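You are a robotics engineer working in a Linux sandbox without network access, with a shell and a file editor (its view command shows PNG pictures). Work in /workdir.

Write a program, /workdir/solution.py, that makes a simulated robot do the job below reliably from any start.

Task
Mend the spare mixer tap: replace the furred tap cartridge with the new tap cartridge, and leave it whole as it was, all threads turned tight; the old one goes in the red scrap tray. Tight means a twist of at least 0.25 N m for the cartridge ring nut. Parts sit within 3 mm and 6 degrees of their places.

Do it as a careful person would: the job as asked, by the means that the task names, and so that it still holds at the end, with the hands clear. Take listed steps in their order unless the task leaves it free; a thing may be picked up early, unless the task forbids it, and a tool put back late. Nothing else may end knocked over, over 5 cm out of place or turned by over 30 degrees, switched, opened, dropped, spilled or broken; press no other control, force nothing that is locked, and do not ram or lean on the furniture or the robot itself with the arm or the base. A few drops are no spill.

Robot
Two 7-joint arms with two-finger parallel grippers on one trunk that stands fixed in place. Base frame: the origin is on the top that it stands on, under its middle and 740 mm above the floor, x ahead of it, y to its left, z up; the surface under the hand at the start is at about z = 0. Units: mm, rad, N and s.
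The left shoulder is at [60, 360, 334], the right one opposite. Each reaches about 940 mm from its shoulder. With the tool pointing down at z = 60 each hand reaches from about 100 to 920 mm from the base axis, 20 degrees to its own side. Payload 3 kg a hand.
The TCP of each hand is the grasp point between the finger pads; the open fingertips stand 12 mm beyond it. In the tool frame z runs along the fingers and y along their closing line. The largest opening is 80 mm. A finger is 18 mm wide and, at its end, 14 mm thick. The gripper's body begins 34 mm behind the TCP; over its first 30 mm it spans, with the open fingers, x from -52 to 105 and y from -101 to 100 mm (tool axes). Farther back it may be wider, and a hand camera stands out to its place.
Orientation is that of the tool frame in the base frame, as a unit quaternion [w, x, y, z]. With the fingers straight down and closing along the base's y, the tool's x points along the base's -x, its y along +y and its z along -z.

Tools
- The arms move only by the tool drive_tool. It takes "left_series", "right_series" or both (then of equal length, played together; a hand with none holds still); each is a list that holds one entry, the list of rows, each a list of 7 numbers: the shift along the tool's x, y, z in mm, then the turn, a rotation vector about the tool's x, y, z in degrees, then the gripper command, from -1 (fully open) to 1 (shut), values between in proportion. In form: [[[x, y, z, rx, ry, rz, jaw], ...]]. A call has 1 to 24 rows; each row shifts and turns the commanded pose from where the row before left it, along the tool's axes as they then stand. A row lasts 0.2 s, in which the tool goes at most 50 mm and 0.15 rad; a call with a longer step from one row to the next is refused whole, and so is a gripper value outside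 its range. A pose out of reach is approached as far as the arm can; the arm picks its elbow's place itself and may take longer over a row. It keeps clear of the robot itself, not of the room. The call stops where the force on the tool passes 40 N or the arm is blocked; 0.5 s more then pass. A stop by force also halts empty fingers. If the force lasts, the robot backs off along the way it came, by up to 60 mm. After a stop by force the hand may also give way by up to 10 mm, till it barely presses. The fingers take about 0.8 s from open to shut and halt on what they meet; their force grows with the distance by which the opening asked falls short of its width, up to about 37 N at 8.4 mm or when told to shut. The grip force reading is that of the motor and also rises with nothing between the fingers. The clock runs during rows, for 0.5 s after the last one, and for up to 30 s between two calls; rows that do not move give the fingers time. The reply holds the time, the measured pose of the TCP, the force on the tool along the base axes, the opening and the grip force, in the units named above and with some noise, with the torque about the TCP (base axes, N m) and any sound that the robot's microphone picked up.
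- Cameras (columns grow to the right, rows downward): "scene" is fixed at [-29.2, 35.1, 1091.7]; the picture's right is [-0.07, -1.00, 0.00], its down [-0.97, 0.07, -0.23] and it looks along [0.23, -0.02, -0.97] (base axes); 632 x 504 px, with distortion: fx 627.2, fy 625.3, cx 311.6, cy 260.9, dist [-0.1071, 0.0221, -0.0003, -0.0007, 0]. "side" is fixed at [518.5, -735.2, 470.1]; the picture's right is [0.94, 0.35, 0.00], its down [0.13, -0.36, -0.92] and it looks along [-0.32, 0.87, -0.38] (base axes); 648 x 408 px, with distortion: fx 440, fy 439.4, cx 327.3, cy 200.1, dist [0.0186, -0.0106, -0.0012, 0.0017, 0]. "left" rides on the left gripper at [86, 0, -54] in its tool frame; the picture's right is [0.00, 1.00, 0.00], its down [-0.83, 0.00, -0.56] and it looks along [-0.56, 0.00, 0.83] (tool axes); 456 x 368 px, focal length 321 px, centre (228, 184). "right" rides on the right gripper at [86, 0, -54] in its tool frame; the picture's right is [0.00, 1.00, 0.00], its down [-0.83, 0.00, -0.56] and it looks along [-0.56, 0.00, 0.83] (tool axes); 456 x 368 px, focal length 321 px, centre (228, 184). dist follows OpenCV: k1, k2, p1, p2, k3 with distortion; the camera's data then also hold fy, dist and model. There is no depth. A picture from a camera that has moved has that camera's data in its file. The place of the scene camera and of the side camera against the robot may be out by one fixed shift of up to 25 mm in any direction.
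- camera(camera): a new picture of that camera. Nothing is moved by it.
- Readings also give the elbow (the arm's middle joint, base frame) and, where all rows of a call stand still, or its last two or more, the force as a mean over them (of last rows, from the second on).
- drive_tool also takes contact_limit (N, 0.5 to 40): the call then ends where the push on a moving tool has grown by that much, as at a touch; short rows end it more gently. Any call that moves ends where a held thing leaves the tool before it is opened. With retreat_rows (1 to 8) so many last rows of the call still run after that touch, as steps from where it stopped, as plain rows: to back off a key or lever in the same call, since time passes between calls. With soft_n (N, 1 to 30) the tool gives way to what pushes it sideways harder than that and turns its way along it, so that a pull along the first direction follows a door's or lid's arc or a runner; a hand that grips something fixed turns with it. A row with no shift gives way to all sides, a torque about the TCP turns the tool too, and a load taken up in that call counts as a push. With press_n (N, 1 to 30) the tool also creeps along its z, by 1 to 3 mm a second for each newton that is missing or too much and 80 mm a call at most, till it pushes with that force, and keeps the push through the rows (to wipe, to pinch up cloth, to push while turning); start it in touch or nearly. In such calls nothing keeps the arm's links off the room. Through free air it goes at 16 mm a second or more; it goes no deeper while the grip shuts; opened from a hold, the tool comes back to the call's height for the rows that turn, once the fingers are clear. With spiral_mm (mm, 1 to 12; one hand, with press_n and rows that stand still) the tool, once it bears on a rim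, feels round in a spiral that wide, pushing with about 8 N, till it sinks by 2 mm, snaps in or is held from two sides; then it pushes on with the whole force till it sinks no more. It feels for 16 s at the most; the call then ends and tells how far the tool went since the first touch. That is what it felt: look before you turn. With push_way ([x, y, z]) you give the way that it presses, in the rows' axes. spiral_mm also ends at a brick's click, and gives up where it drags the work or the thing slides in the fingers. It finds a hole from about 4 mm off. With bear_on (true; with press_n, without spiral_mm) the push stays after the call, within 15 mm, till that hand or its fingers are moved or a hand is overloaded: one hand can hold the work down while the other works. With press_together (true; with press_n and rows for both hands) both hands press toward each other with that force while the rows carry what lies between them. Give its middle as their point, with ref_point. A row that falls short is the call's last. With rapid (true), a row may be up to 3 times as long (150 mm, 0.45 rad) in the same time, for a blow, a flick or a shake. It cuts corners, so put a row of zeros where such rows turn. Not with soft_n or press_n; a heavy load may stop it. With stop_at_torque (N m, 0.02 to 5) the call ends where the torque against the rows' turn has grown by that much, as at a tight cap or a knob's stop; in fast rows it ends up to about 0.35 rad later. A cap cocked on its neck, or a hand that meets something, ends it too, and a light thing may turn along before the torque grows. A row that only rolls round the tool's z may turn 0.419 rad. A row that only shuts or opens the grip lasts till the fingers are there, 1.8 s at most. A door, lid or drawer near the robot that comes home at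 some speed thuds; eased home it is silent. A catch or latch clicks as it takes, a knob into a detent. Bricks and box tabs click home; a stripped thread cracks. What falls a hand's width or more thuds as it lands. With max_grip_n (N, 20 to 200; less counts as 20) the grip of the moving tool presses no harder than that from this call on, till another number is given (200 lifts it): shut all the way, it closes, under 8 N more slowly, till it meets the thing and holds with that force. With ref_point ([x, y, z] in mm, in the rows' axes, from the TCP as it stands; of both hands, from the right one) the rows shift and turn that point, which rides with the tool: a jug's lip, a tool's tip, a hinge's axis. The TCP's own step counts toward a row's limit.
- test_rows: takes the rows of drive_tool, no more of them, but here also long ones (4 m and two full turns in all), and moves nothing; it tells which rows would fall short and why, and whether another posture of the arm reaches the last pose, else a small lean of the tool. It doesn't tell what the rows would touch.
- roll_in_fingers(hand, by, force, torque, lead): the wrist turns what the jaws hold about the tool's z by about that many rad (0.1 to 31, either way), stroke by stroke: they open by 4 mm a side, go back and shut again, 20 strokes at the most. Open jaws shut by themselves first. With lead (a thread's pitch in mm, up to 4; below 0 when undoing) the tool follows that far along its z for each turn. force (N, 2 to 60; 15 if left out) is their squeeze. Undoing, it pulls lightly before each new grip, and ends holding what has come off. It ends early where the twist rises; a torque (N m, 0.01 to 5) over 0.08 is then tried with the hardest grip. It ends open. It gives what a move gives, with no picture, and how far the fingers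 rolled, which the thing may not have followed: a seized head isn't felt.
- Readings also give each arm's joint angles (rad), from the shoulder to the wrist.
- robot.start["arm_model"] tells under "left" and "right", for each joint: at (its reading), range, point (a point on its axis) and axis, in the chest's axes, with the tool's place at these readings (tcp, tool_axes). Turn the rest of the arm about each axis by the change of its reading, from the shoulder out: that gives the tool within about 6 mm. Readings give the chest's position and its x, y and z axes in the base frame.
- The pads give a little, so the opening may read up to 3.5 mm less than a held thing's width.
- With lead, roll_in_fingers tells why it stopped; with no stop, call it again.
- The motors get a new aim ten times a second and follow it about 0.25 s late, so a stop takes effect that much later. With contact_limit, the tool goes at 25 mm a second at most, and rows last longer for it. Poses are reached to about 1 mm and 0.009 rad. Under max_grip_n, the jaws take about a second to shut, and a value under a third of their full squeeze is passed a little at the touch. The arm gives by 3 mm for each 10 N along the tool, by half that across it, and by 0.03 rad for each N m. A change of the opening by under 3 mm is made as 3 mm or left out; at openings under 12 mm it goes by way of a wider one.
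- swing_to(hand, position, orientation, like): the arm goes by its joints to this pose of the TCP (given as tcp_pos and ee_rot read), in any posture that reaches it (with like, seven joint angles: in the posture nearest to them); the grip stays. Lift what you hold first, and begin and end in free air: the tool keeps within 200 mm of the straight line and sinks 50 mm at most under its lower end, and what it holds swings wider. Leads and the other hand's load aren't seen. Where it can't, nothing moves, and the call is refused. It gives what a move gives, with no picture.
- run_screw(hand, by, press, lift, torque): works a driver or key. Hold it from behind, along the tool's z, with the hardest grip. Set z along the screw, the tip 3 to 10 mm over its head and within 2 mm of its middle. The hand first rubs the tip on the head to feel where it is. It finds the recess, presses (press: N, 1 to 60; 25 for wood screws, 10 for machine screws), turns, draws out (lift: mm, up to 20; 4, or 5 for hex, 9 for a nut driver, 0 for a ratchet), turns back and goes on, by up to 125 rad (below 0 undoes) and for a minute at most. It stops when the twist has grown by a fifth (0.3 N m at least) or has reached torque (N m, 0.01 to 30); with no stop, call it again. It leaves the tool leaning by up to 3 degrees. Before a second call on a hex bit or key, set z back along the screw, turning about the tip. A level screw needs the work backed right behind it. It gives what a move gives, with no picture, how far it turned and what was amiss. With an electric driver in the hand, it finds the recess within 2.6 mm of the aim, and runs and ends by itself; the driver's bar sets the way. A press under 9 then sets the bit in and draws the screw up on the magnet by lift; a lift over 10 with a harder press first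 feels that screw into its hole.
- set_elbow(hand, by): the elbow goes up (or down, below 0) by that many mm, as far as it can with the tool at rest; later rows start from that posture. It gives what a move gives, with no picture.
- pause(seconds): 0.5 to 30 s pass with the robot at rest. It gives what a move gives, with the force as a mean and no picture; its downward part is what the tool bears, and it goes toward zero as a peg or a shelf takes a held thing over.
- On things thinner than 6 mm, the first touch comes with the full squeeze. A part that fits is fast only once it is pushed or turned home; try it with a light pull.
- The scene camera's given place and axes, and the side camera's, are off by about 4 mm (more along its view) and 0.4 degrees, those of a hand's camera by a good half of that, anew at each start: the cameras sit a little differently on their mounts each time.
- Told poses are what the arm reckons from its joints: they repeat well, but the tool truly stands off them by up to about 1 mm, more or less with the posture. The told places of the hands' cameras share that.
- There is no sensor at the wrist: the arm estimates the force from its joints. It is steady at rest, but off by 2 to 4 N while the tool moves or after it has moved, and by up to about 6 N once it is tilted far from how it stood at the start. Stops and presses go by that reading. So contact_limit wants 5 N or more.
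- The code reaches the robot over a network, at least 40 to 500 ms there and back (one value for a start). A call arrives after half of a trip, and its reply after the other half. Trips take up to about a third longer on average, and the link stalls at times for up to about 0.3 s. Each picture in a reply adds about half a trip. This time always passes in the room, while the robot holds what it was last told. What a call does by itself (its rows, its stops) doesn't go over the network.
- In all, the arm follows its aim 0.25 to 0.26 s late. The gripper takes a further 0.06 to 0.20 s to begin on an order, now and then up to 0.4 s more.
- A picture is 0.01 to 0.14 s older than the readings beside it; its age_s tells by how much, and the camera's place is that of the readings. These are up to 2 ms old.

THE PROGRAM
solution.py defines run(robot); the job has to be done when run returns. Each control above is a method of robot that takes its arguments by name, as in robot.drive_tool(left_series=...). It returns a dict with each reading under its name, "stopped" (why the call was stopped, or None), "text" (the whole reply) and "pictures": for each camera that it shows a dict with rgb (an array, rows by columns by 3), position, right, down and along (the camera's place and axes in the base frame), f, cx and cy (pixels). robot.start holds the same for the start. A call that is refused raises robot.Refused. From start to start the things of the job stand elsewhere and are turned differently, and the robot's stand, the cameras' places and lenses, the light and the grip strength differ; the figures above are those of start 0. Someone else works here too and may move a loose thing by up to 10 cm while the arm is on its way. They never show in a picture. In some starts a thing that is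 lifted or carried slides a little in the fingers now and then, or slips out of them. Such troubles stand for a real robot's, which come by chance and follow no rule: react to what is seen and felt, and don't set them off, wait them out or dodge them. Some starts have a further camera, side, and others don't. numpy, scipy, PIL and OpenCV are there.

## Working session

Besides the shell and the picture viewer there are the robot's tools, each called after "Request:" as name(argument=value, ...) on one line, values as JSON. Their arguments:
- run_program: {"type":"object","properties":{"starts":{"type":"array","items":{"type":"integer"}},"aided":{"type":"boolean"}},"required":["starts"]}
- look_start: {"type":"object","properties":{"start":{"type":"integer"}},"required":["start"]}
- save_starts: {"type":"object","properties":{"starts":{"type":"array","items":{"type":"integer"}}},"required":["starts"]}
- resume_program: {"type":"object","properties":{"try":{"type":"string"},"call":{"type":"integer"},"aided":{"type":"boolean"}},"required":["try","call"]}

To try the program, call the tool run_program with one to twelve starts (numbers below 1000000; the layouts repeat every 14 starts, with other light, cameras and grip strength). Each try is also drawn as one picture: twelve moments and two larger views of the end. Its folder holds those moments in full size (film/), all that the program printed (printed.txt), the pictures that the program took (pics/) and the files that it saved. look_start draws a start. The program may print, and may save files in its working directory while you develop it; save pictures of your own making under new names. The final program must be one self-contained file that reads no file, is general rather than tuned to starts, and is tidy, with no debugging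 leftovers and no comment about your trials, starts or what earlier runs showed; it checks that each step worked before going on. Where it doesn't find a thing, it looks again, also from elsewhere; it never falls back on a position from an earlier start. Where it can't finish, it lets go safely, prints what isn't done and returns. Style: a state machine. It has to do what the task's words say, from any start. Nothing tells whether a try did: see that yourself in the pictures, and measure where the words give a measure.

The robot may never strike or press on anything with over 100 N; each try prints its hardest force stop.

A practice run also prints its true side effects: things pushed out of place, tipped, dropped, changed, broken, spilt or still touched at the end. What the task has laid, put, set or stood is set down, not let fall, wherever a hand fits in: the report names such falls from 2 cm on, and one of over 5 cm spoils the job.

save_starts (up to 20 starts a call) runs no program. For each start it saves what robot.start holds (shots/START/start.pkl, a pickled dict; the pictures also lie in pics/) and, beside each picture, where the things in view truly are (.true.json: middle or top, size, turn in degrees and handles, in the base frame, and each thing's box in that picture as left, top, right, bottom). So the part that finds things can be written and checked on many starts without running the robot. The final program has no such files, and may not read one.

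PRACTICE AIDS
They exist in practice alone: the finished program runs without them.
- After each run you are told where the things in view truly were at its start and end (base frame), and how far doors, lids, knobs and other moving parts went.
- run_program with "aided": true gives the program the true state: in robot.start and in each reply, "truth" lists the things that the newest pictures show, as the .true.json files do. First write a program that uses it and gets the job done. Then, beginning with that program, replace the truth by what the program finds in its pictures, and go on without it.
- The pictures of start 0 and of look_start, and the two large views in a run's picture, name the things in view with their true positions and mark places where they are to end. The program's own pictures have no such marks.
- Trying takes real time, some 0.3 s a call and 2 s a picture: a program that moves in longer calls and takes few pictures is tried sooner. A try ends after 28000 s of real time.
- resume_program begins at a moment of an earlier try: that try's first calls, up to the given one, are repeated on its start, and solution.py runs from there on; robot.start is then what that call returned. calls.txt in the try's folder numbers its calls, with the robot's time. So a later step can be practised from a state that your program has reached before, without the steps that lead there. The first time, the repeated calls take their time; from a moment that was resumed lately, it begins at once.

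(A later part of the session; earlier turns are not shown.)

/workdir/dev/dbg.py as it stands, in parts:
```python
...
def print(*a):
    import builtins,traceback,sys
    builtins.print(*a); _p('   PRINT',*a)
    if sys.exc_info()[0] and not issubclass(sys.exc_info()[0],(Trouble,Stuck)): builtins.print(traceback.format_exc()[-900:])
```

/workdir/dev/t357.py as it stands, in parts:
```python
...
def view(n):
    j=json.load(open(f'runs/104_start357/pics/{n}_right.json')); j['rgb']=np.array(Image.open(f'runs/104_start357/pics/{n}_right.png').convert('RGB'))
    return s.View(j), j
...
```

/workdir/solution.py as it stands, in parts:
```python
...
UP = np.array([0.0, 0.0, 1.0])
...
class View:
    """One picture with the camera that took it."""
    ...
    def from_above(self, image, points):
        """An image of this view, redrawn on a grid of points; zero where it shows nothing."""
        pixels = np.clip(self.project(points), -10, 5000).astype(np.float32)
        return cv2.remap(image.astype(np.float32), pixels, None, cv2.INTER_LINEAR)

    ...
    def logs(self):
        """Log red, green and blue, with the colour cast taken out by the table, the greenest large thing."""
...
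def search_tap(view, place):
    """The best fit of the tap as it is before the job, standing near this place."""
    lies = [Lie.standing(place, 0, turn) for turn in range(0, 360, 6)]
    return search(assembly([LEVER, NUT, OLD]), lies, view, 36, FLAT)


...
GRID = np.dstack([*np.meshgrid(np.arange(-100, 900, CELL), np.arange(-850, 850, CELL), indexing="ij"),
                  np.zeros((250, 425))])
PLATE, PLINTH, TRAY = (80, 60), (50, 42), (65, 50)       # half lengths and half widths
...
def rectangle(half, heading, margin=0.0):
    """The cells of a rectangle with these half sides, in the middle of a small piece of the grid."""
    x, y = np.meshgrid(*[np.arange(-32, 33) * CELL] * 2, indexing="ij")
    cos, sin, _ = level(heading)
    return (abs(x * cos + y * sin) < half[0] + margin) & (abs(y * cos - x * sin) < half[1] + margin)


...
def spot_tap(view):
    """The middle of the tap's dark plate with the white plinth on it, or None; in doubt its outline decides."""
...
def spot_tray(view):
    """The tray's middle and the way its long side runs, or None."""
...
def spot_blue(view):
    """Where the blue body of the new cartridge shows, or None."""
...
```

```bash
cd /workdir; cat dev/src/a_head.py dev/src/b_view.py; cat runs/134_start450/pics/016_scene.json; cat runs/134_start450/pics/018_right.json; ls shots | wc -l; ls shots | tr '\n' ' '; ls dev
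```

```text
"""Mend the spare mixer tap: change its cartridge and put the old one in the scrap tray.

The job is a state machine (class Job, at the end). Lengths are in mm and angles in degrees. A
hand's pose is the array [x, y, z, yaw, pitch]: yaw is the way its camera faces, and pitch swings
the fingertips from straight down toward that way, so the closing line always stays level.
"""
import re
from contextlib import suppress
from copy import copy
from enum import Enum, auto
from functools import cache, cached_property
from itertools import count, product
from typing import NamedTuple

import cv2
import numpy as np
from scipy import ndimage, optimize
from scipy.spatial.transform import Rotation

UP = np.array([0.0, 0.0, 1.0])


class Trouble(Exception):
    """A step did not work out; the state machine may try it again."""


class OutOfReach(Trouble):
    """The arm has halted at its own limits, without touching anything."""


class Stuck(Exception):
    """The job cannot be finished."""


# ---------------------------------------------------------------------------------- geometry

def wrap(angle):
    return (angle + 180.0) % 360.0 - 180.0


def unit(vector):
    return vector / np.linalg.norm(vector, axis=-1, keepdims=True)


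def level(angle):
    """The level unit vector that points at this angle from the base's x axis."""
    angle = np.radians(angle)
    return np.stack([np.cos(angle), np.sin(angle), 0.0 * angle], axis=-1)


def bearing(vector):
    return np.degrees(np.arctan2(vector[..., 1], vector[..., 0]))


def point(place, z):
    return np.array([place[0], place[1], z], float)


def pose_at(place, z, yaw, pitch=0.0):
    return np.array([place[0], place[1], z, yaw, pitch], float)


def poses_over(place, z, yaws):
    return np.array([pose_at(place, z, yaw) for yaw in yaws])


def tool_axes(pose):
    """The tool's x, y and z axes, as columns, for one pose or an array of them."""
    ahead, pitch = level(pose[..., 3]), np.radians(pose[..., 4:5])
    x = -np.cos(pitch) * ahead - np.sin(pitch) * UP
    z = np.sin(pitch) * ahead - np.cos(pitch) * UP
    return np.stack([x, np.cross(z, x), z], axis=-1)


def pose_of(place, axes):
    """The pose of a tool with these axes, leaving out any slant of its closing line."""
    yaw = bearing(axes[:, 1]) - 90
    return np.r_[place, yaw, np.degrees(np.arctan2(axes[:, 2] @ level(yaw), -axes[2, 2]))]


def apart(a, b):
    """The level distance between places."""
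    return np.linalg.norm(a[..., :2] - b[..., :2], axis=-1)


def raised(pose, height):
    return pose + [0, 0, height, 0, 0]


def backed_off(pose, distance):
    """The pose moved back along its own fingers."""
    return pose - distance * tool_axes(pose)[..., 2] @ np.eye(3, 5)


def pivot(start, end):
    """The place round which a level turn takes the one pose into the other."""
    chord, turn = (end - start)[:3], np.radians(end[3] - start[3])
    return (start + end)[:3] / 2 + np.cross(UP, chord) / 2 / np.tan(turn / 2)


def distance_to_segment(points, a, b):
    along = np.clip((points - a) @ (b - a) / max((b - a) @ (b - a), 1e-9), 0, 1)
    return np.linalg.norm(points - a - along[..., None] * (b - a), axis=-1)


# ---------------------------------------------------------------------------------- pictures

TABLE_TINT = np.array([-0.14, 0.0, -0.25])       # log red, green and blue less log green


class View:
    """One picture with the camera that took it."""

    def __init__(self, picture):
        self.rgb = np.ascontiguousarray(picture["rgb"][..., :3])
        self.told_origin = np.array(picture["position"], float)
        self.told_axes = unit(np.array([picture[k] for k in ("right", "down", "along")], float))
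        self.focal = np.array([picture["f"], picture.get("fy", picture["f"])], float)
        self.centre = np.array([picture["cx"], picture["cy"]], float) - 0.5
        self.lens = np.array(picture.get("dist", np.zeros(5)), float)
        self.origin, self.axes = self.told_origin, self.told_axes
        self.kept = np.ones(self.rgb.shape[:2], np.float32)     # 0 where its edges have been wiped out

    def correct(self, mount):
        """Apply the error of the camera's mount: a shift and a turn, in the camera's own axes."""
        self.origin = self.told_origin + mount[:3] @ self.told_axes
        self.axes = Rotation.from_rotvec(np.radians(mount[3:])).as_matrix() @ self.told_axes
        return self

    def project(self, points):
        """The pixels of these points; far outside the picture for those that it cannot show."""
        local = (points - self.origin) @ self.axes.T
        flat = local[..., :2] / np.maximum(local[..., 2:], 1e-3)
        square = np.minimum((flat ** 2).sum(axis=-1, keepdims=True), 2.0)
        return flat * (1 + self.lens[0] * square + self.lens[1] * square ** 2) * self.focal + self.centre

    def on_level(self, pixels, z):
        """The points at height z that these pixels show."""
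        seen = flat = (np.asarray(pixels, float) - self.centre) / self.focal
        for _ in range(5):
            square = (flat ** 2).sum(axis=-1, keepdims=True)
            flat = seen / (1 + self.lens[0] * square + self.lens[1] * square ** 2)
        rays = flat @ self.axes[:2] + self.axes[2]
        return self.origin + rays * (z - self.origin[2]) / np.minimum(rays[..., 2:], -1e-3)

    def sample(self, image, points):
        """The values of an image of this view at these points."""
        pixels = self.project(points)
        return ndimage.map_coordinates(image, [pixels[..., 1], pixels[..., 0]], order=1)

    def from_above(self, image, points):
        """An image of this view, redrawn on a grid of points; zero where it shows nothing."""
        pixels = np.clip(self.project(points), -10, 5000).astype(np.float32)
        return cv2.remap(image.astype(np.float32), pixels, None, cv2.INTER_LINEAR)

    @cached_property
    def logs(self):
        """Log red, green and blue, with the colour cast taken out by the table, the greenest large thing."""
        logs = np.log(cv2.GaussianBlur(self.rgb.astype(np.float32), (0, 0), 0.7) + 12)
        tint = logs - logs[..., 1:2]
        green = tint @ [-0.65, 0, -0.35] * (abs((tint - TABLE_TINT) @ [1, 0, -1]) < 0.45)
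        greenest = np.percentile(green, 95)
        if greenest > 0.1:
            logs -= (np.median(tint[green > greenest / 2], axis=0) - TABLE_TINT).astype(np.float32)
        return logs

    @cached_property
    def blue(self):
        r, g, b = cv2.split(self.logs)
        return np.clip(np.minimum((b - g) / 0.2, (b - r - 0.12) / 0.3), 0, 1)

    @cached_property
    def red(self):
        r, g, b = cv2.split(self.logs)
        return (r - g > 0.45) & (g - b < 0.6 * (r - g))

    @cached_property
    def table(self):
        r, g, b = cv2.split(self.logs)
        clipped = self.rgb.max(axis=2) > 240        # such pixels have no true colour
        return (g - 0.65 * r - 0.35 * b > 0.08) & (g > r + 0.01) & (g > b) & ~clipped

    @cached_property
    def edges(self):
        """Each pixel's edge, fine and blurred: its strength times the phasor of twice its direction."""
        image = cv2.GaussianBlur(np.sqrt(self.rgb.astype(np.float32) + 6), (0, 0), 0.8)
        slope = (cv2.Scharr(image, -1, 1, 0) + 1j * cv2.Scharr(image, -1, 0, 1)) / 32
        phasor = (slope ** 2).mean(axis=2)
        strength = np.sqrt(abs(phasor)) + 1e-6
        phasor /= strength * (ndimage.maximum_filter(strength, 5) + 2.5 * np.median(strength) + 0.02)
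        return [ndimage.gaussian_filter(phasor, blur) for blur in (0.0, 1.8)]

    def covered(self, shapes):
        """The pixels that these convex shapes cover, each given by its corners."""
        mask = np.zeros(self.rgb.shape[:2], np.uint8)
        for corners in shapes:
            cv2.fillConvexPoly(mask, cv2.convexHull(np.clip(self.project(corners), -3000, 3000).astype(np.int32)), 1)
        return mask > 0

    def unchanged(self, before):
        """The pixels that look as they did in an earlier view of the same, fixed camera."""
        change = self.logs - before.logs
        return abs(change - np.median(change, axis=(0, 1))).max(axis=2) < 0.25

    def without(self, pixels, points):
        """This view with its edges wiped out at these pixels and round these points."""
        view = copy(self)
        view.kept = (~pixels).astype(np.float32)
        for pixel in np.rint(self.project(points)).astype(int).tolist():
            cv2.circle(view.kept, pixel, 4, 0, -1)
        view.edges = [edges * view.kept for edges in self.edges]
        return view


def blobs(mask):
    """The connected patches of a mask, each as an array of (column, row) pairs."""
    labels, _ = ndimage.label(mask, np.ones((3, 3)))
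    return [np.argwhere(labels[box] == n + 1)[:, ::-1] + [box[1].start, box[0].start]
            for n, box in enumerate(ndimage.find_objects(labels))]


def disc(radius):
    return cv2.getStructuringElement(cv2.MORPH_ELLIPSE, (2 * round(radius) + 1,) * 2)


{"position": [-53.3, -122.2, 1029.4], "right": [0.712, -0.7022, 0.0], "down": [-0.6524, -0.6615, -0.3698], "along": [0.2597, 0.2633, -0.9291], "f": 389.0, "cx": 311.6, "cy": 260.9, "fy": 387.9, "dist": [-0.1071, 0.0221, -0.0003, -0.0007, 0], "model": "radial", "age_s": 0.065}{"position": [373.4, -246.0, 483.7], "right": [-0.339, 0.9408, 0.0014], "down": [0.7792, 0.2799, 0.5608], "along": [0.5272, 0.1912, -0.8279], "f": 320.9, "cx": 228.0, "cy": 184.0, "age_s": 0.066}157
0 1 10 11 12 126 13 14 15 16 17 18 19 2 20 200 201 202 203 204 205 206 207 208 209 21 210 211 212 213 214 215 216 217 218 219 22 220 221 222 223 224 225 226 227 228 229 23 230 231 232 233 234 235 236 237 238 239 24 240 241 242 243 244 245 246 247 248 249 25 250 251 252 253 254 255 256 257 258 259 26 260 261 262 263 264 265 266 267 268 269 27 270 271 272 273 274 275 276 277 278 279 28 280 281 282 283 284 285 286 287 288 289 29 290 291 292 293 294 295 296 297 298 299 3 30 301 309 31 32 33 34 35 36 37 38 39 4 40 41 42 43 44 45 46 47 48 49 5 50 51 52 53 6 7 8 9 aft.py
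blind.py
build.sh
c.sh
calls.py
cand.py
cur_clean.py
dbg.py
dims.pkl
dims2.pkl
drop.py
drop2.py
ed.py
exp_handle.py
exp_jolt.py
exp_lay.py
exp_lie.py
exp_nut.py
exp_nut2.py
exp_rim.py
exp_roll.py
exp_roll2.py
exp_top.py
final_061.py
final_073.py
final_083.py
final_100.py
final_108.py
final_134.py
hand.py
j1.py
k1.py
kin.py
lat.py
lat2.py
lg.py
lib0.py
lib1.py
log.py
m1.png
m2.png
m3.png
m357.png
m358.png
m365.png
m407.png
m_tray.png
mk_mounts.py
mkstate.py
mont.py
mounts.pkl
mounts3.pkl
p.py
pr.sh
probe.py
pv.py
rb.py
rel.py
replay.py
rolls.py
s.sh
sh.py
snap.py
spoil.py
spoil2.py
src
src_v1
src_v100
src_v108
src_v134
src_v2
src_v3
src_v4
src_v5
src_v6
src_v7
src_v8
src_v9
state.py
state301.py
stub.py
t0.py
t1.py
t10.py
t11.py
t12.py
t13.py
t14.py
t15.py
t16.py
t17.py
t18.py
t19.py
t2.py
t20.py
t21.py
t22.py
t23.py
t24.py
t25.py
t26.py
t27.py
t28.py
t29.py
t3.py
t30.py
t31.py
t32.py
t33.py
t34.py
t35.py
t357.py
t36.py
t37.py
t4.py
t40.py
t407.py
t407b.py
t407c.py
t407d.py
t41.py
t42.py
t43.py
t44.py
t5.py
t6.py
t7.py
t8.py
t9.py
t_tray.py
t_tray2.py
tray_set.pkl
tray_set.py
x1.py
x2.py
x3.py
x4.py
```

```bash
cd /workdir; cat dev/src/c_parts.py
```

```text
# ------------------------------------------------------------------------------------ shapes

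CHANCE = 0.15           # the share of its edges that a thing may seem to show where it is not
SEEN = 0.22             # the share from which on it counts as seen
GLIMPSED = 0.17         # the same for a thing that is seen from two sides
FLAT = (5, 5, 0, 0, 0, 5)       # leeways for a fit: on a level surface, and any way at all
FREE = (5, 5, 5, 9, 9, 9)
MOUNT_ERROR = np.array([2.0, 2.0, 2.0, 0.2, 0.2, 0.2])


class Lie:
    """How a thing lies: the middle of its foot, and its axes (front, side, own up) as columns."""

    def __init__(self, foot, axes=np.eye(3)):
        self.foot, self.axes = np.array(foot, float), axes

    @classmethod
    def standing(cls, place, z=0.0, heading=0.0):
        return cls(point(place, z), np.stack([level(heading), level(heading + 90), UP], axis=1))

    @property
    def heading(self):
        return bearing(self.axes[:, 1]) - 90

    @property
    def tilt(self):
        return np.degrees(np.arccos(np.clip(self.axes[2, 2], -1, 1)))

    def at(self, points):
        return self.foot + np.asarray(points, float) @ self.axes.T

    @classmethod
    def of_tool(cls, pose):
        return cls(pose[:3], tool_axes(pose))

    def local(self, points):
        return (points - self.foot) @ self.axes

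    def out_of(self, frame):
        """This lie, given within that frame, as it is outside of it."""
        return Lie(frame.at(self.foot), frame.axes @ self.axes)

    def within(self, frame):
        return Lie(frame.local(self.foot), frame.axes.T @ self.axes)

    def nudged(self, change):
        """Turned about the origin by the last three numbers, and shifted by the first three."""
        return self.out_of(Lie(change[:3], Rotation.from_rotvec(change[3:], degrees=True).as_matrix()))


class Solid:
    """A profile of (radius, height) corners, swept round an upright axis or round a rectangle."""

    SPACING = 3.0

    def __init__(self, profile, half=(0.0, 0.0), ahead=0.0, slope=0.0):
        self.half, self.ahead, self.slope, self.base = np.array(half, float), ahead, slope, 0.0
        profile = np.array(profile, float)
        self.mask = np.zeros((600, 200), np.uint8)
        cv2.fillPoly(self.mask, [np.rint(4 * profile).astype(np.int32)], 1)
        self.mask = cv2.erode(self.mask, disc(2))

        arc = max(int(profile[:, 0].max() / 2.2), 5)
        track = []              # place, outward direction, turn and straight length of each piece of the sweep
        for quarter, corner in enumerate([(1, 1), (-1, 1), (-1, -1), (1, -1)]):
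            corner, side = point(self.half * corner, 0), 2 * half[quarter % 2]
            track += [(corner, 90 * (quarter + (n + 0.5) / arc), 90 / arc, 0) for n in range(arc)]
            pieces = int(np.ceil(side / (1.5 * self.SPACING)))
            track += [(corner + side * (n + 0.5) / pieces * level(90 * quarter + 180), 90 * quarter + 90, 0,
                       side / pieces) for n in range(pieces)]
        runs = np.diff(profile, axis=0)
        normals = unit(runs[:, ::-1] * [1, -1])
        edges = []              # place, run, the normals on either side, and whether it is a crease
        for place, angle, turn, straight in track:
            def swept(flat, aside=0.0):
                return flat[0] * level(angle + aside) + flat[1] * UP

            for corner, before, after in zip(profile[1:], normals, normals[1:]):
                run = (straight + corner[0] * np.radians(turn)) * level(angle + 90)
                edges.append((place + swept(corner), run, swept(before), swept(after), before @ after < 0.75))
            for corner, run, normal in zip(profile, runs, normals) if turn else ():
                pieces = int(np.ceil(np.linalg.norm(run) / self.SPACING)) * (normal[0] > 0.2)
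                edges += [(place + swept(corner + run * (n + 0.5) / pieces), swept(run) / pieces,
                           swept(normal, -turn / 2), swept(normal, turn / 2), False) for n in range(pieces)]
        self.places, self.runs, self.before, self.after, self.crease = map(np.array, zip(*edges))
        for vectors in (self.places, self.runs):
            vectors[:, 2] += slope * vectors[:, 0]
        self.places[:, 0] += ahead

    def lifted(self, height):
        solid = copy(self)
        solid.places, solid.base = self.places + height * UP, height
        return solid

    def holds(self, points):
        x, y, z = points[..., 0] - self.ahead, points[..., 1], points[..., 2] - self.base
        radius = np.hypot(np.maximum(abs(x) - self.half[0], 0), np.maximum(abs(y) - self.half[1], 0))
        cells = np.rint(4 * np.array([z - self.slope * x, radius])).astype(int)
        return self.mask[np.clip(cells[0], 0, 599), np.clip(cells[1], 0, 199)] & (cells[0] > 1)


class Outline:
    """The edges that a thing made of these solids shows in a view, when it lies so."""

    def __init__(self, solids, lie, view):
        eye, places, runs = lie.local(view.origin), [], []
        for solid in solids:
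            before, after = (np.array([solid.before, solid.after]) * (eye - solid.places)).sum(axis=2) > 0
            shown = (before != after) | (solid.crease & before)
            places.append(solid.places[shown])
            runs.append(solid.runs[shown])
        places, runs = np.vstack(places), np.vstack(runs)
        rays = places + np.geomspace(1, 140, 32)[:, None, None] * unit(eye - places)
        pixels = view.project(lie.at(places))
        shown = ~np.any([solid.holds(rays) for solid in solids], axis=(0, 1))
        shown &= ((pixels > 2) & (pixels < np.array(view.rgb.shape[1::-1]) - 3)).all(axis=1)
        run = (view.project(lie.at(places + runs)) - pixels)[shown] @ [1, 1j] + 1e-9
        spots = pixels[shown] @ [1, 1j]
        gaps = (spots[:, None] - spots) * abs(run) / run
        crowd = ((abs(gaps.real) <= abs(run) / 2) & (abs(gaps.imag) < 2)).sum(axis=1)
        self.view, self.places = view, places[shown]
        self.lengths, self.across = abs(run) / crowd, -np.conj(run) / run

    def found(self, points, blurred=False):
        """How well the picture shows each piece of edge, if the pieces are at these points."""
        return (self.view.sample(self.view.edges[blurred], points) * self.across).real

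    def match(self, points, blurred=False):
        return self.found(points, blurred) @ self.lengths

    def gain(self, lie):
        """The pixels of edge that the picture shows, beyond what it would by chance."""
        return self.match(lie.at(self.places)) - CHANCE * self.lengths.sum()

    def share(self, lie):
        """The share of the edges that the picture shows, among those of the direction that does worst."""
        weights = self.lengths * (1 + (self.across * np.exp(0.25j * np.pi * np.arange(8))[:, None]).real) ** 2
        points = lie.at(self.places)
        return (weights @ self.found(points) / (weights @ self.view.sample(self.view.kept, points) + 20)).min()


class Fit(NamedTuple):
    """A lie, the pixels of edge that speak for it, and the share of its edges in the view that shows it worst."""
    lie: Lie
    gain: float
    share: float


def best_of(fits):
    return max(fits, key=lambda found: found.gain * max(found.share, 0.01))


def polish(values, outlines_at, cost):
    """Minimise a cost on the blurred edges and then on the fine ones, with the outlines renewed in between."""
    for blurred in (True, False, False):
        outlines = outlines_at(values)
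        values = optimize.minimize(cost, values, (outlines, blurred), method="L-BFGS-B",
                                   options={"eps": 0.02, "maxiter": 25}).x
    return values, outlines


def fit(solids, lie, views, leeway, frame=None):
    """Bring the lie into line with the pictures, within the leeway for its shift and turn along the frame's axes."""
    frame, leeway = frame or Lie(lie.at(solids[0].places.mean(axis=0))), np.array(leeway, float)
    start, free = lie.within(frame), leeway > 0

    def moved(values):
        change = np.zeros(6)
        change[free] = values
        return start.nudged(change).out_of(frame)

    def cost(values, outlines, blurred):
        lie = moved(values)
        return 3 * ((values / leeway[free]) ** 2).sum() - sum(o.match(lie.at(o.places), blurred) for o in outlines)

    values, outlines = polish(np.zeros(free.sum()), lambda x: [Outline(solids, moved(x), view) for view in views], cost)
    lie = moved(values)
    gain = sum(outline.gain(lie) for outline in outlines) - 3 * ((values / leeway[free]) ** 2).sum()
    return Fit(lie, gain, min(outline.share(lie) for outline in outlines))


def search(solids, lies, view, span, leeway):
    """Try each of these lies at level shifts within the span; fit the likeliest, and return the best fit."""
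    steps = np.linspace(-span, span, int(span / 1.25) + 1)
    shifts = np.array([(x, y, 0) for x, y in product(steps, steps)])
    likely = []
    for lie in lies:
        outline = Outline(solids, lie, view)
        gains = outline.match(lie.at(outline.places) + shifts[:, None], True) - CHANCE / 2 * outline.lengths.sum()
        likely.append((gains.max(), Lie(lie.foot + shifts[gains.argmax()], lie.axes)))
    likely.sort(key=lambda item: -item[0])
    return best_of(fit(solids, lie, [view], leeway) for _, lie in likely[:6])


def calibrate(solids, lie, views):
    """From views all round a standing thing, find both where it stands and the error of the camera's mount."""
    def placed(values):
        for view in views:
            view.correct(values[3:])
        return Lie.standing(lie.foot[:2] + values[:2], 0.0, lie.heading + values[2])

    def cost(values, outlines, blurred):
        lie = placed(values)
        return 10 * ((values[3:] / MOUNT_ERROR) ** 2).sum() - sum(o.match(lie.at(o.places), blurred) for o in outlines)

    values, _ = polish(np.zeros(9), lambda x: [Outline(solids, placed(x), view) for view in views], cost)
    return placed(values), values[3:]


# ------------------------------------------------------------------------------------- parts

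class Part:
    """A round part. Its heights count from its foot."""

    def __init__(self, name, solids, seat, grips, balls, tipping, falls):
        self.name, self.solids = name, solids
        self.seat = seat                            # the height of its foot when it is home in the tap
        self.grips = grips                          # heights at which the TCP may hold it, with its width there
        self.grip, self.width = grips[0]
        self.balls = np.array(balls, float)         # x, y, z, radius: they enclose it
        self.tipping = tipping                      # the tilt up to which it falls back on its foot
        self.falls = falls                          # how else it may rest: roll, dip, headings worth trying
        self.middle = self.balls[0, :3]
        self.skin = np.vstack([solid.places for solid in solids])
        self.halfway = UP * self.skin[:, 2].max() / 2      # the middle of its whole height

    def lowest(self, lie):
        return lie.at(self.skin)[:, 2].min()

    def rests(self, place, z):
        """The ways in which it may rest at a place, on a level surface at height z."""
        for roll, dip, headings in [(0, 0, 48 if len(self.solids) > 1 else 1)] + self.falls:
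            for heading in np.arange(headings) * 360 / headings:
                lie = Lie((0, 0, 0), Rotation.from_euler("xyz", [roll, dip, heading], degrees=True).as_matrix())
                yield Lie(point(place - lie.at(self.middle), z - self.lowest(lie)), lie.axes)


TAP = [Solid([(0, 18), (26.8, 18), (23.2, 22), (23.2, 78.2), (20.5, 78.2), (20.5, 94.5), (19, 94.5),
              (19, 61), (0, 61)]),
       Solid([(0, 0), (1, 0), (1, 6.5), (0, 6.5)], half=(77.9, 57.7)),
       Solid([(0, 6.5), (11.9, 6.5), (11.9, 13), (10.7, 16.1), (8.1, 17.9), (0, 18)], half=(37.4, 33))]
CARTRIDGE = [(17.4, 34.3), (16.6, 35.1), (12, 35.1), (12, 47.8), (10.8, 49), (4.7, 49), (4.7, 66), (3.6, 67.5), (0, 68)]
LEVER = Part("lever",
             [Solid([(0, 0), (20.7, 0), (20.4, 22.4), (17.2, 24.8), (12, 26.8), (0, 27.5)]),
              Solid([(0, 22.5), (9.2, 22.5), (10.7, 24), (10.7, 25.3), (9.2, 26.8), (0, 26.8)],
                    half=(28.4, 0), ahead=49.1, slope=0.12)],
             seat=113.5, grips=[(14.3, 42.0), (4.0, 42.0)], tipping=42,
             falls=[(180, -3, 48), (90, 7, 48), (-90, 7, 48)],
             balls=[(0, 0, 14, 24), (38, 0, 24, 13), (58, 0, 26, 13), (78, 0, 28, 13)])
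NUT = Part("ring nut",
           [Solid([(21.5, 13.5), (21.5, 0), (24.7, 0), (24.9, 11), (23.6, 16), (20.5, 20.5), (17, 24), (12.5, 24.5),
                   (12.5, 13.5), (21.5, 13.5), (21.5, 13)])],
           seat=84.0, grips=[(13.3, 50.0), (8.0, 50.0)], tipping=57, falls=[(180, 0, 1), (90, 0, 24)],
           balls=[(0, 0, 12, 27)])
OLD = Part("old cartridge", [Solid([(0, 0), (16.5, 0), (17.4, 1.1)] + CARTRIDGE)],
           seat=61.0, grips=[(50.3, 24.0), (52.8, 24.0), (20.0, 35.0)], tipping=28, falls=[(90, 0, 36)],
           balls=[(0, 0, 18, 23), (0, 0, 54, 20)])
NEW = Part("new cartridge", [Solid([(0, 0), (16.5, 0), (17.3, 1.1), (17.3, 8.7), (17.4, 8.7)] + CARTRIDGE)],
           seat=OLD.seat, grips=OLD.grips, tipping=OLD.tipping, falls=OLD.falls, balls=OLD.balls)
MOUTH, STEM_TOP = 95.0, 129.0
THREAD_PITCH, THREAD_TURN = 1.5, 1080.0


def assembly(parts):
    """The tap with these parts in their places."""
    return TAP + [solid.lifted(part.seat) for part in parts for solid in part.solids]


def search_tap(view, place):
    """The best fit of the tap as it is before the job, standing near this place."""
    lies = [Lie.standing(place, 0, turn) for turn in range(0, 360, 6)]
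    return search(assembly([LEVER, NUT, OLD]), lies, view, 36, FLAT)
```

```bash
cd /workdir; cat > dev/t450.py <<'E'
import sys, json, numpy as np
from PIL import Image
sys.path.insert(0,'/workdir')
import solution as S
from solution import *
def load(p):
    d=json.load(open(p+'.json')); d['rgb']=np.array(Image.open(p+'.png').convert('RGB')); return View(d)
def peaks(view):
    points = GRID + 10 * UP
    table = view.from_above(view.table, points)
    grey = view.from_above(~view.table & ~view.red, points)
    light = view.from_above(view.logs.mean(axis=2), points)
    best = np.zeros(table.shape); parts=np.zeros(table.shape+(3,))
    for angle in range(0, 180, 10):
        def box(half, margin):
            return rectangle(half, angle, margin)
        def mean(image, area):
            return cv2.filter2D(image, -1, (area / area.sum()).astype(np.float32))
        contrast = mean(light, box(PLINTH, -3) & ~box(PLINTH, -14)) - mean(light, box(PLATE, -3) & ~box(PLINTH, 4))
        g,t=mean(grey, box(PLATE, -3)),mean(table, box(PLATE, 18) & ~box(PLATE, 6))
        score = g ** 3 * t* np.clip(contrast / 0.3, 0, 1)
        m=score>best
        parts[m]=np.dstack([g,t,contrast])[m]
        best = np.maximum(best, score )
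    pk = (best == ndimage.maximum_filter(best, 31)) & (best > 0.15)
    o=np.argsort(-best[pk])
    return list(zip(GRID[pk][o],best[pk][o],parts[pk][o]))
if __name__=='__main__':
  for n in ['000_scene','016_scene','022_scene','000_left','000_right','018_right','021_right','000_side']:
    v=load('runs/134_start450/pics/'+n)
    print(n, spot_tap(v), spot_tray(v), spot_blue(v))
    for p,b,x in peaks(v)[:4]:
        print('   ',p,round(b,2),x.round(2),round(search_tap(v,p).share,2))
E
python3 dev/t450.py
```

```text
000_scene [180. 294.   0.] (array([ 182., -204.,    0.]), 90.0) [304. 302.   0.]
    [180. 294.   0.] 0.83 [0.97 0.92 0.93] 0.35
    [  8. 326.   0.] 0.4 [0.92 0.53 0.29] 0.04
    [500. -50.   0.] 0.37 [0.87 0.57 0.3 ] 0.19
    [456. 278.   0.] 0.36 [0.88 0.54 0.3 ] 0.1
016_scene [180. 294.   0.] (array([ 182., -204.,    0.]), 90.0) [304. 302.   0.]
    [180. 294.   0.] 0.82 [0.96 0.92 0.86] 0.37
    [500. -50.   0.] 0.37 [0.87 0.57 0.29] 0.2
    [  8. 322.   0.] 0.36 [0.88 0.54 0.31] 0.06
    [ 608. -386.    0.] 0.33 [0.99 0.33 0.34] -0.08
022_scene [180. 294.   0.] (array([ 182., -204.,    0.]), 90.0) [304. 302.   0.]
    [180. 294.   0.] 0.84 [0.97 0.92 0.86] 0.37
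    [500. -50.   0.] 0.37 [0.87 0.57 0.3 ] 0.2
    [  8. 322.   0.] 0.37 [0.88 0.54 0.31] 0.05
    [ 608. -434.    0.] 0.32 [0.99 0.34 0.35] -0.08
000_left None None None
    [500. 246.   0.] 0.4 [0.96 0.45 0.32] 0.11
    [812. 354.   0.] 0.24 [0.95 0.29 0.29] 0.13
    [812. 226.   0.] 0.15 [0.95 0.28 0.19] -0.02
000_right None None None
    [512.  30.   0.] 0.29 [0.96 0.33 0.3 ] 0.05
    [540. -94.   0.] 0.27 [0.89 0.46 0.24] 0.08
    [504. 278.   0.] 0.19 [0.98 0.2  0.4 ] 0.02
018_right None None None
    [520. -46.   0.] 0.44 [0.92 0.56 0.31] 0.11
    [608. -30.   0.] 0.33 [0.98 0.35 0.3 ] -0.0
    [ 804. -154.    0.] 0.3 [1.   0.32 0.28] 0.04
    [ 804. -442.    0.] 0.24 [0.96 0.28 0.32] -0.03
021_right [220. 282.   0.] (array([ 212., -210.,    0.]), 90.0) [340. 290.   0.]
    [220. 282.   0.] 0.52 [0.84 0.87 0.45] 0.32
    [520. -42.   0.] 0.41 [0.91 0.56 0.29] 0.09
    [512. 390.   0.] 0.27 [0.91 0.36 0.32] -0.02
    [-12. 326.   0.] 0.24 [0.96 0.27 0.3 ] 0.04
000_side [192. 266.   0.] (array([ 190., -218.,    0.]), 90.0) [316. 274.   0.]
    [192. 266.   0.] 0.58 [0.84 1.   0.58] 0.35
    [ 36. 306.   0.] 0.36 [0.93 0.53 0.26] 0.01
    [780. -82.   0.] 0.31 [0.99 0.32 0.31] -0.05
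    [488.   6.   0.] 0.29 [0.94 0.35 0.31] -0.03
```

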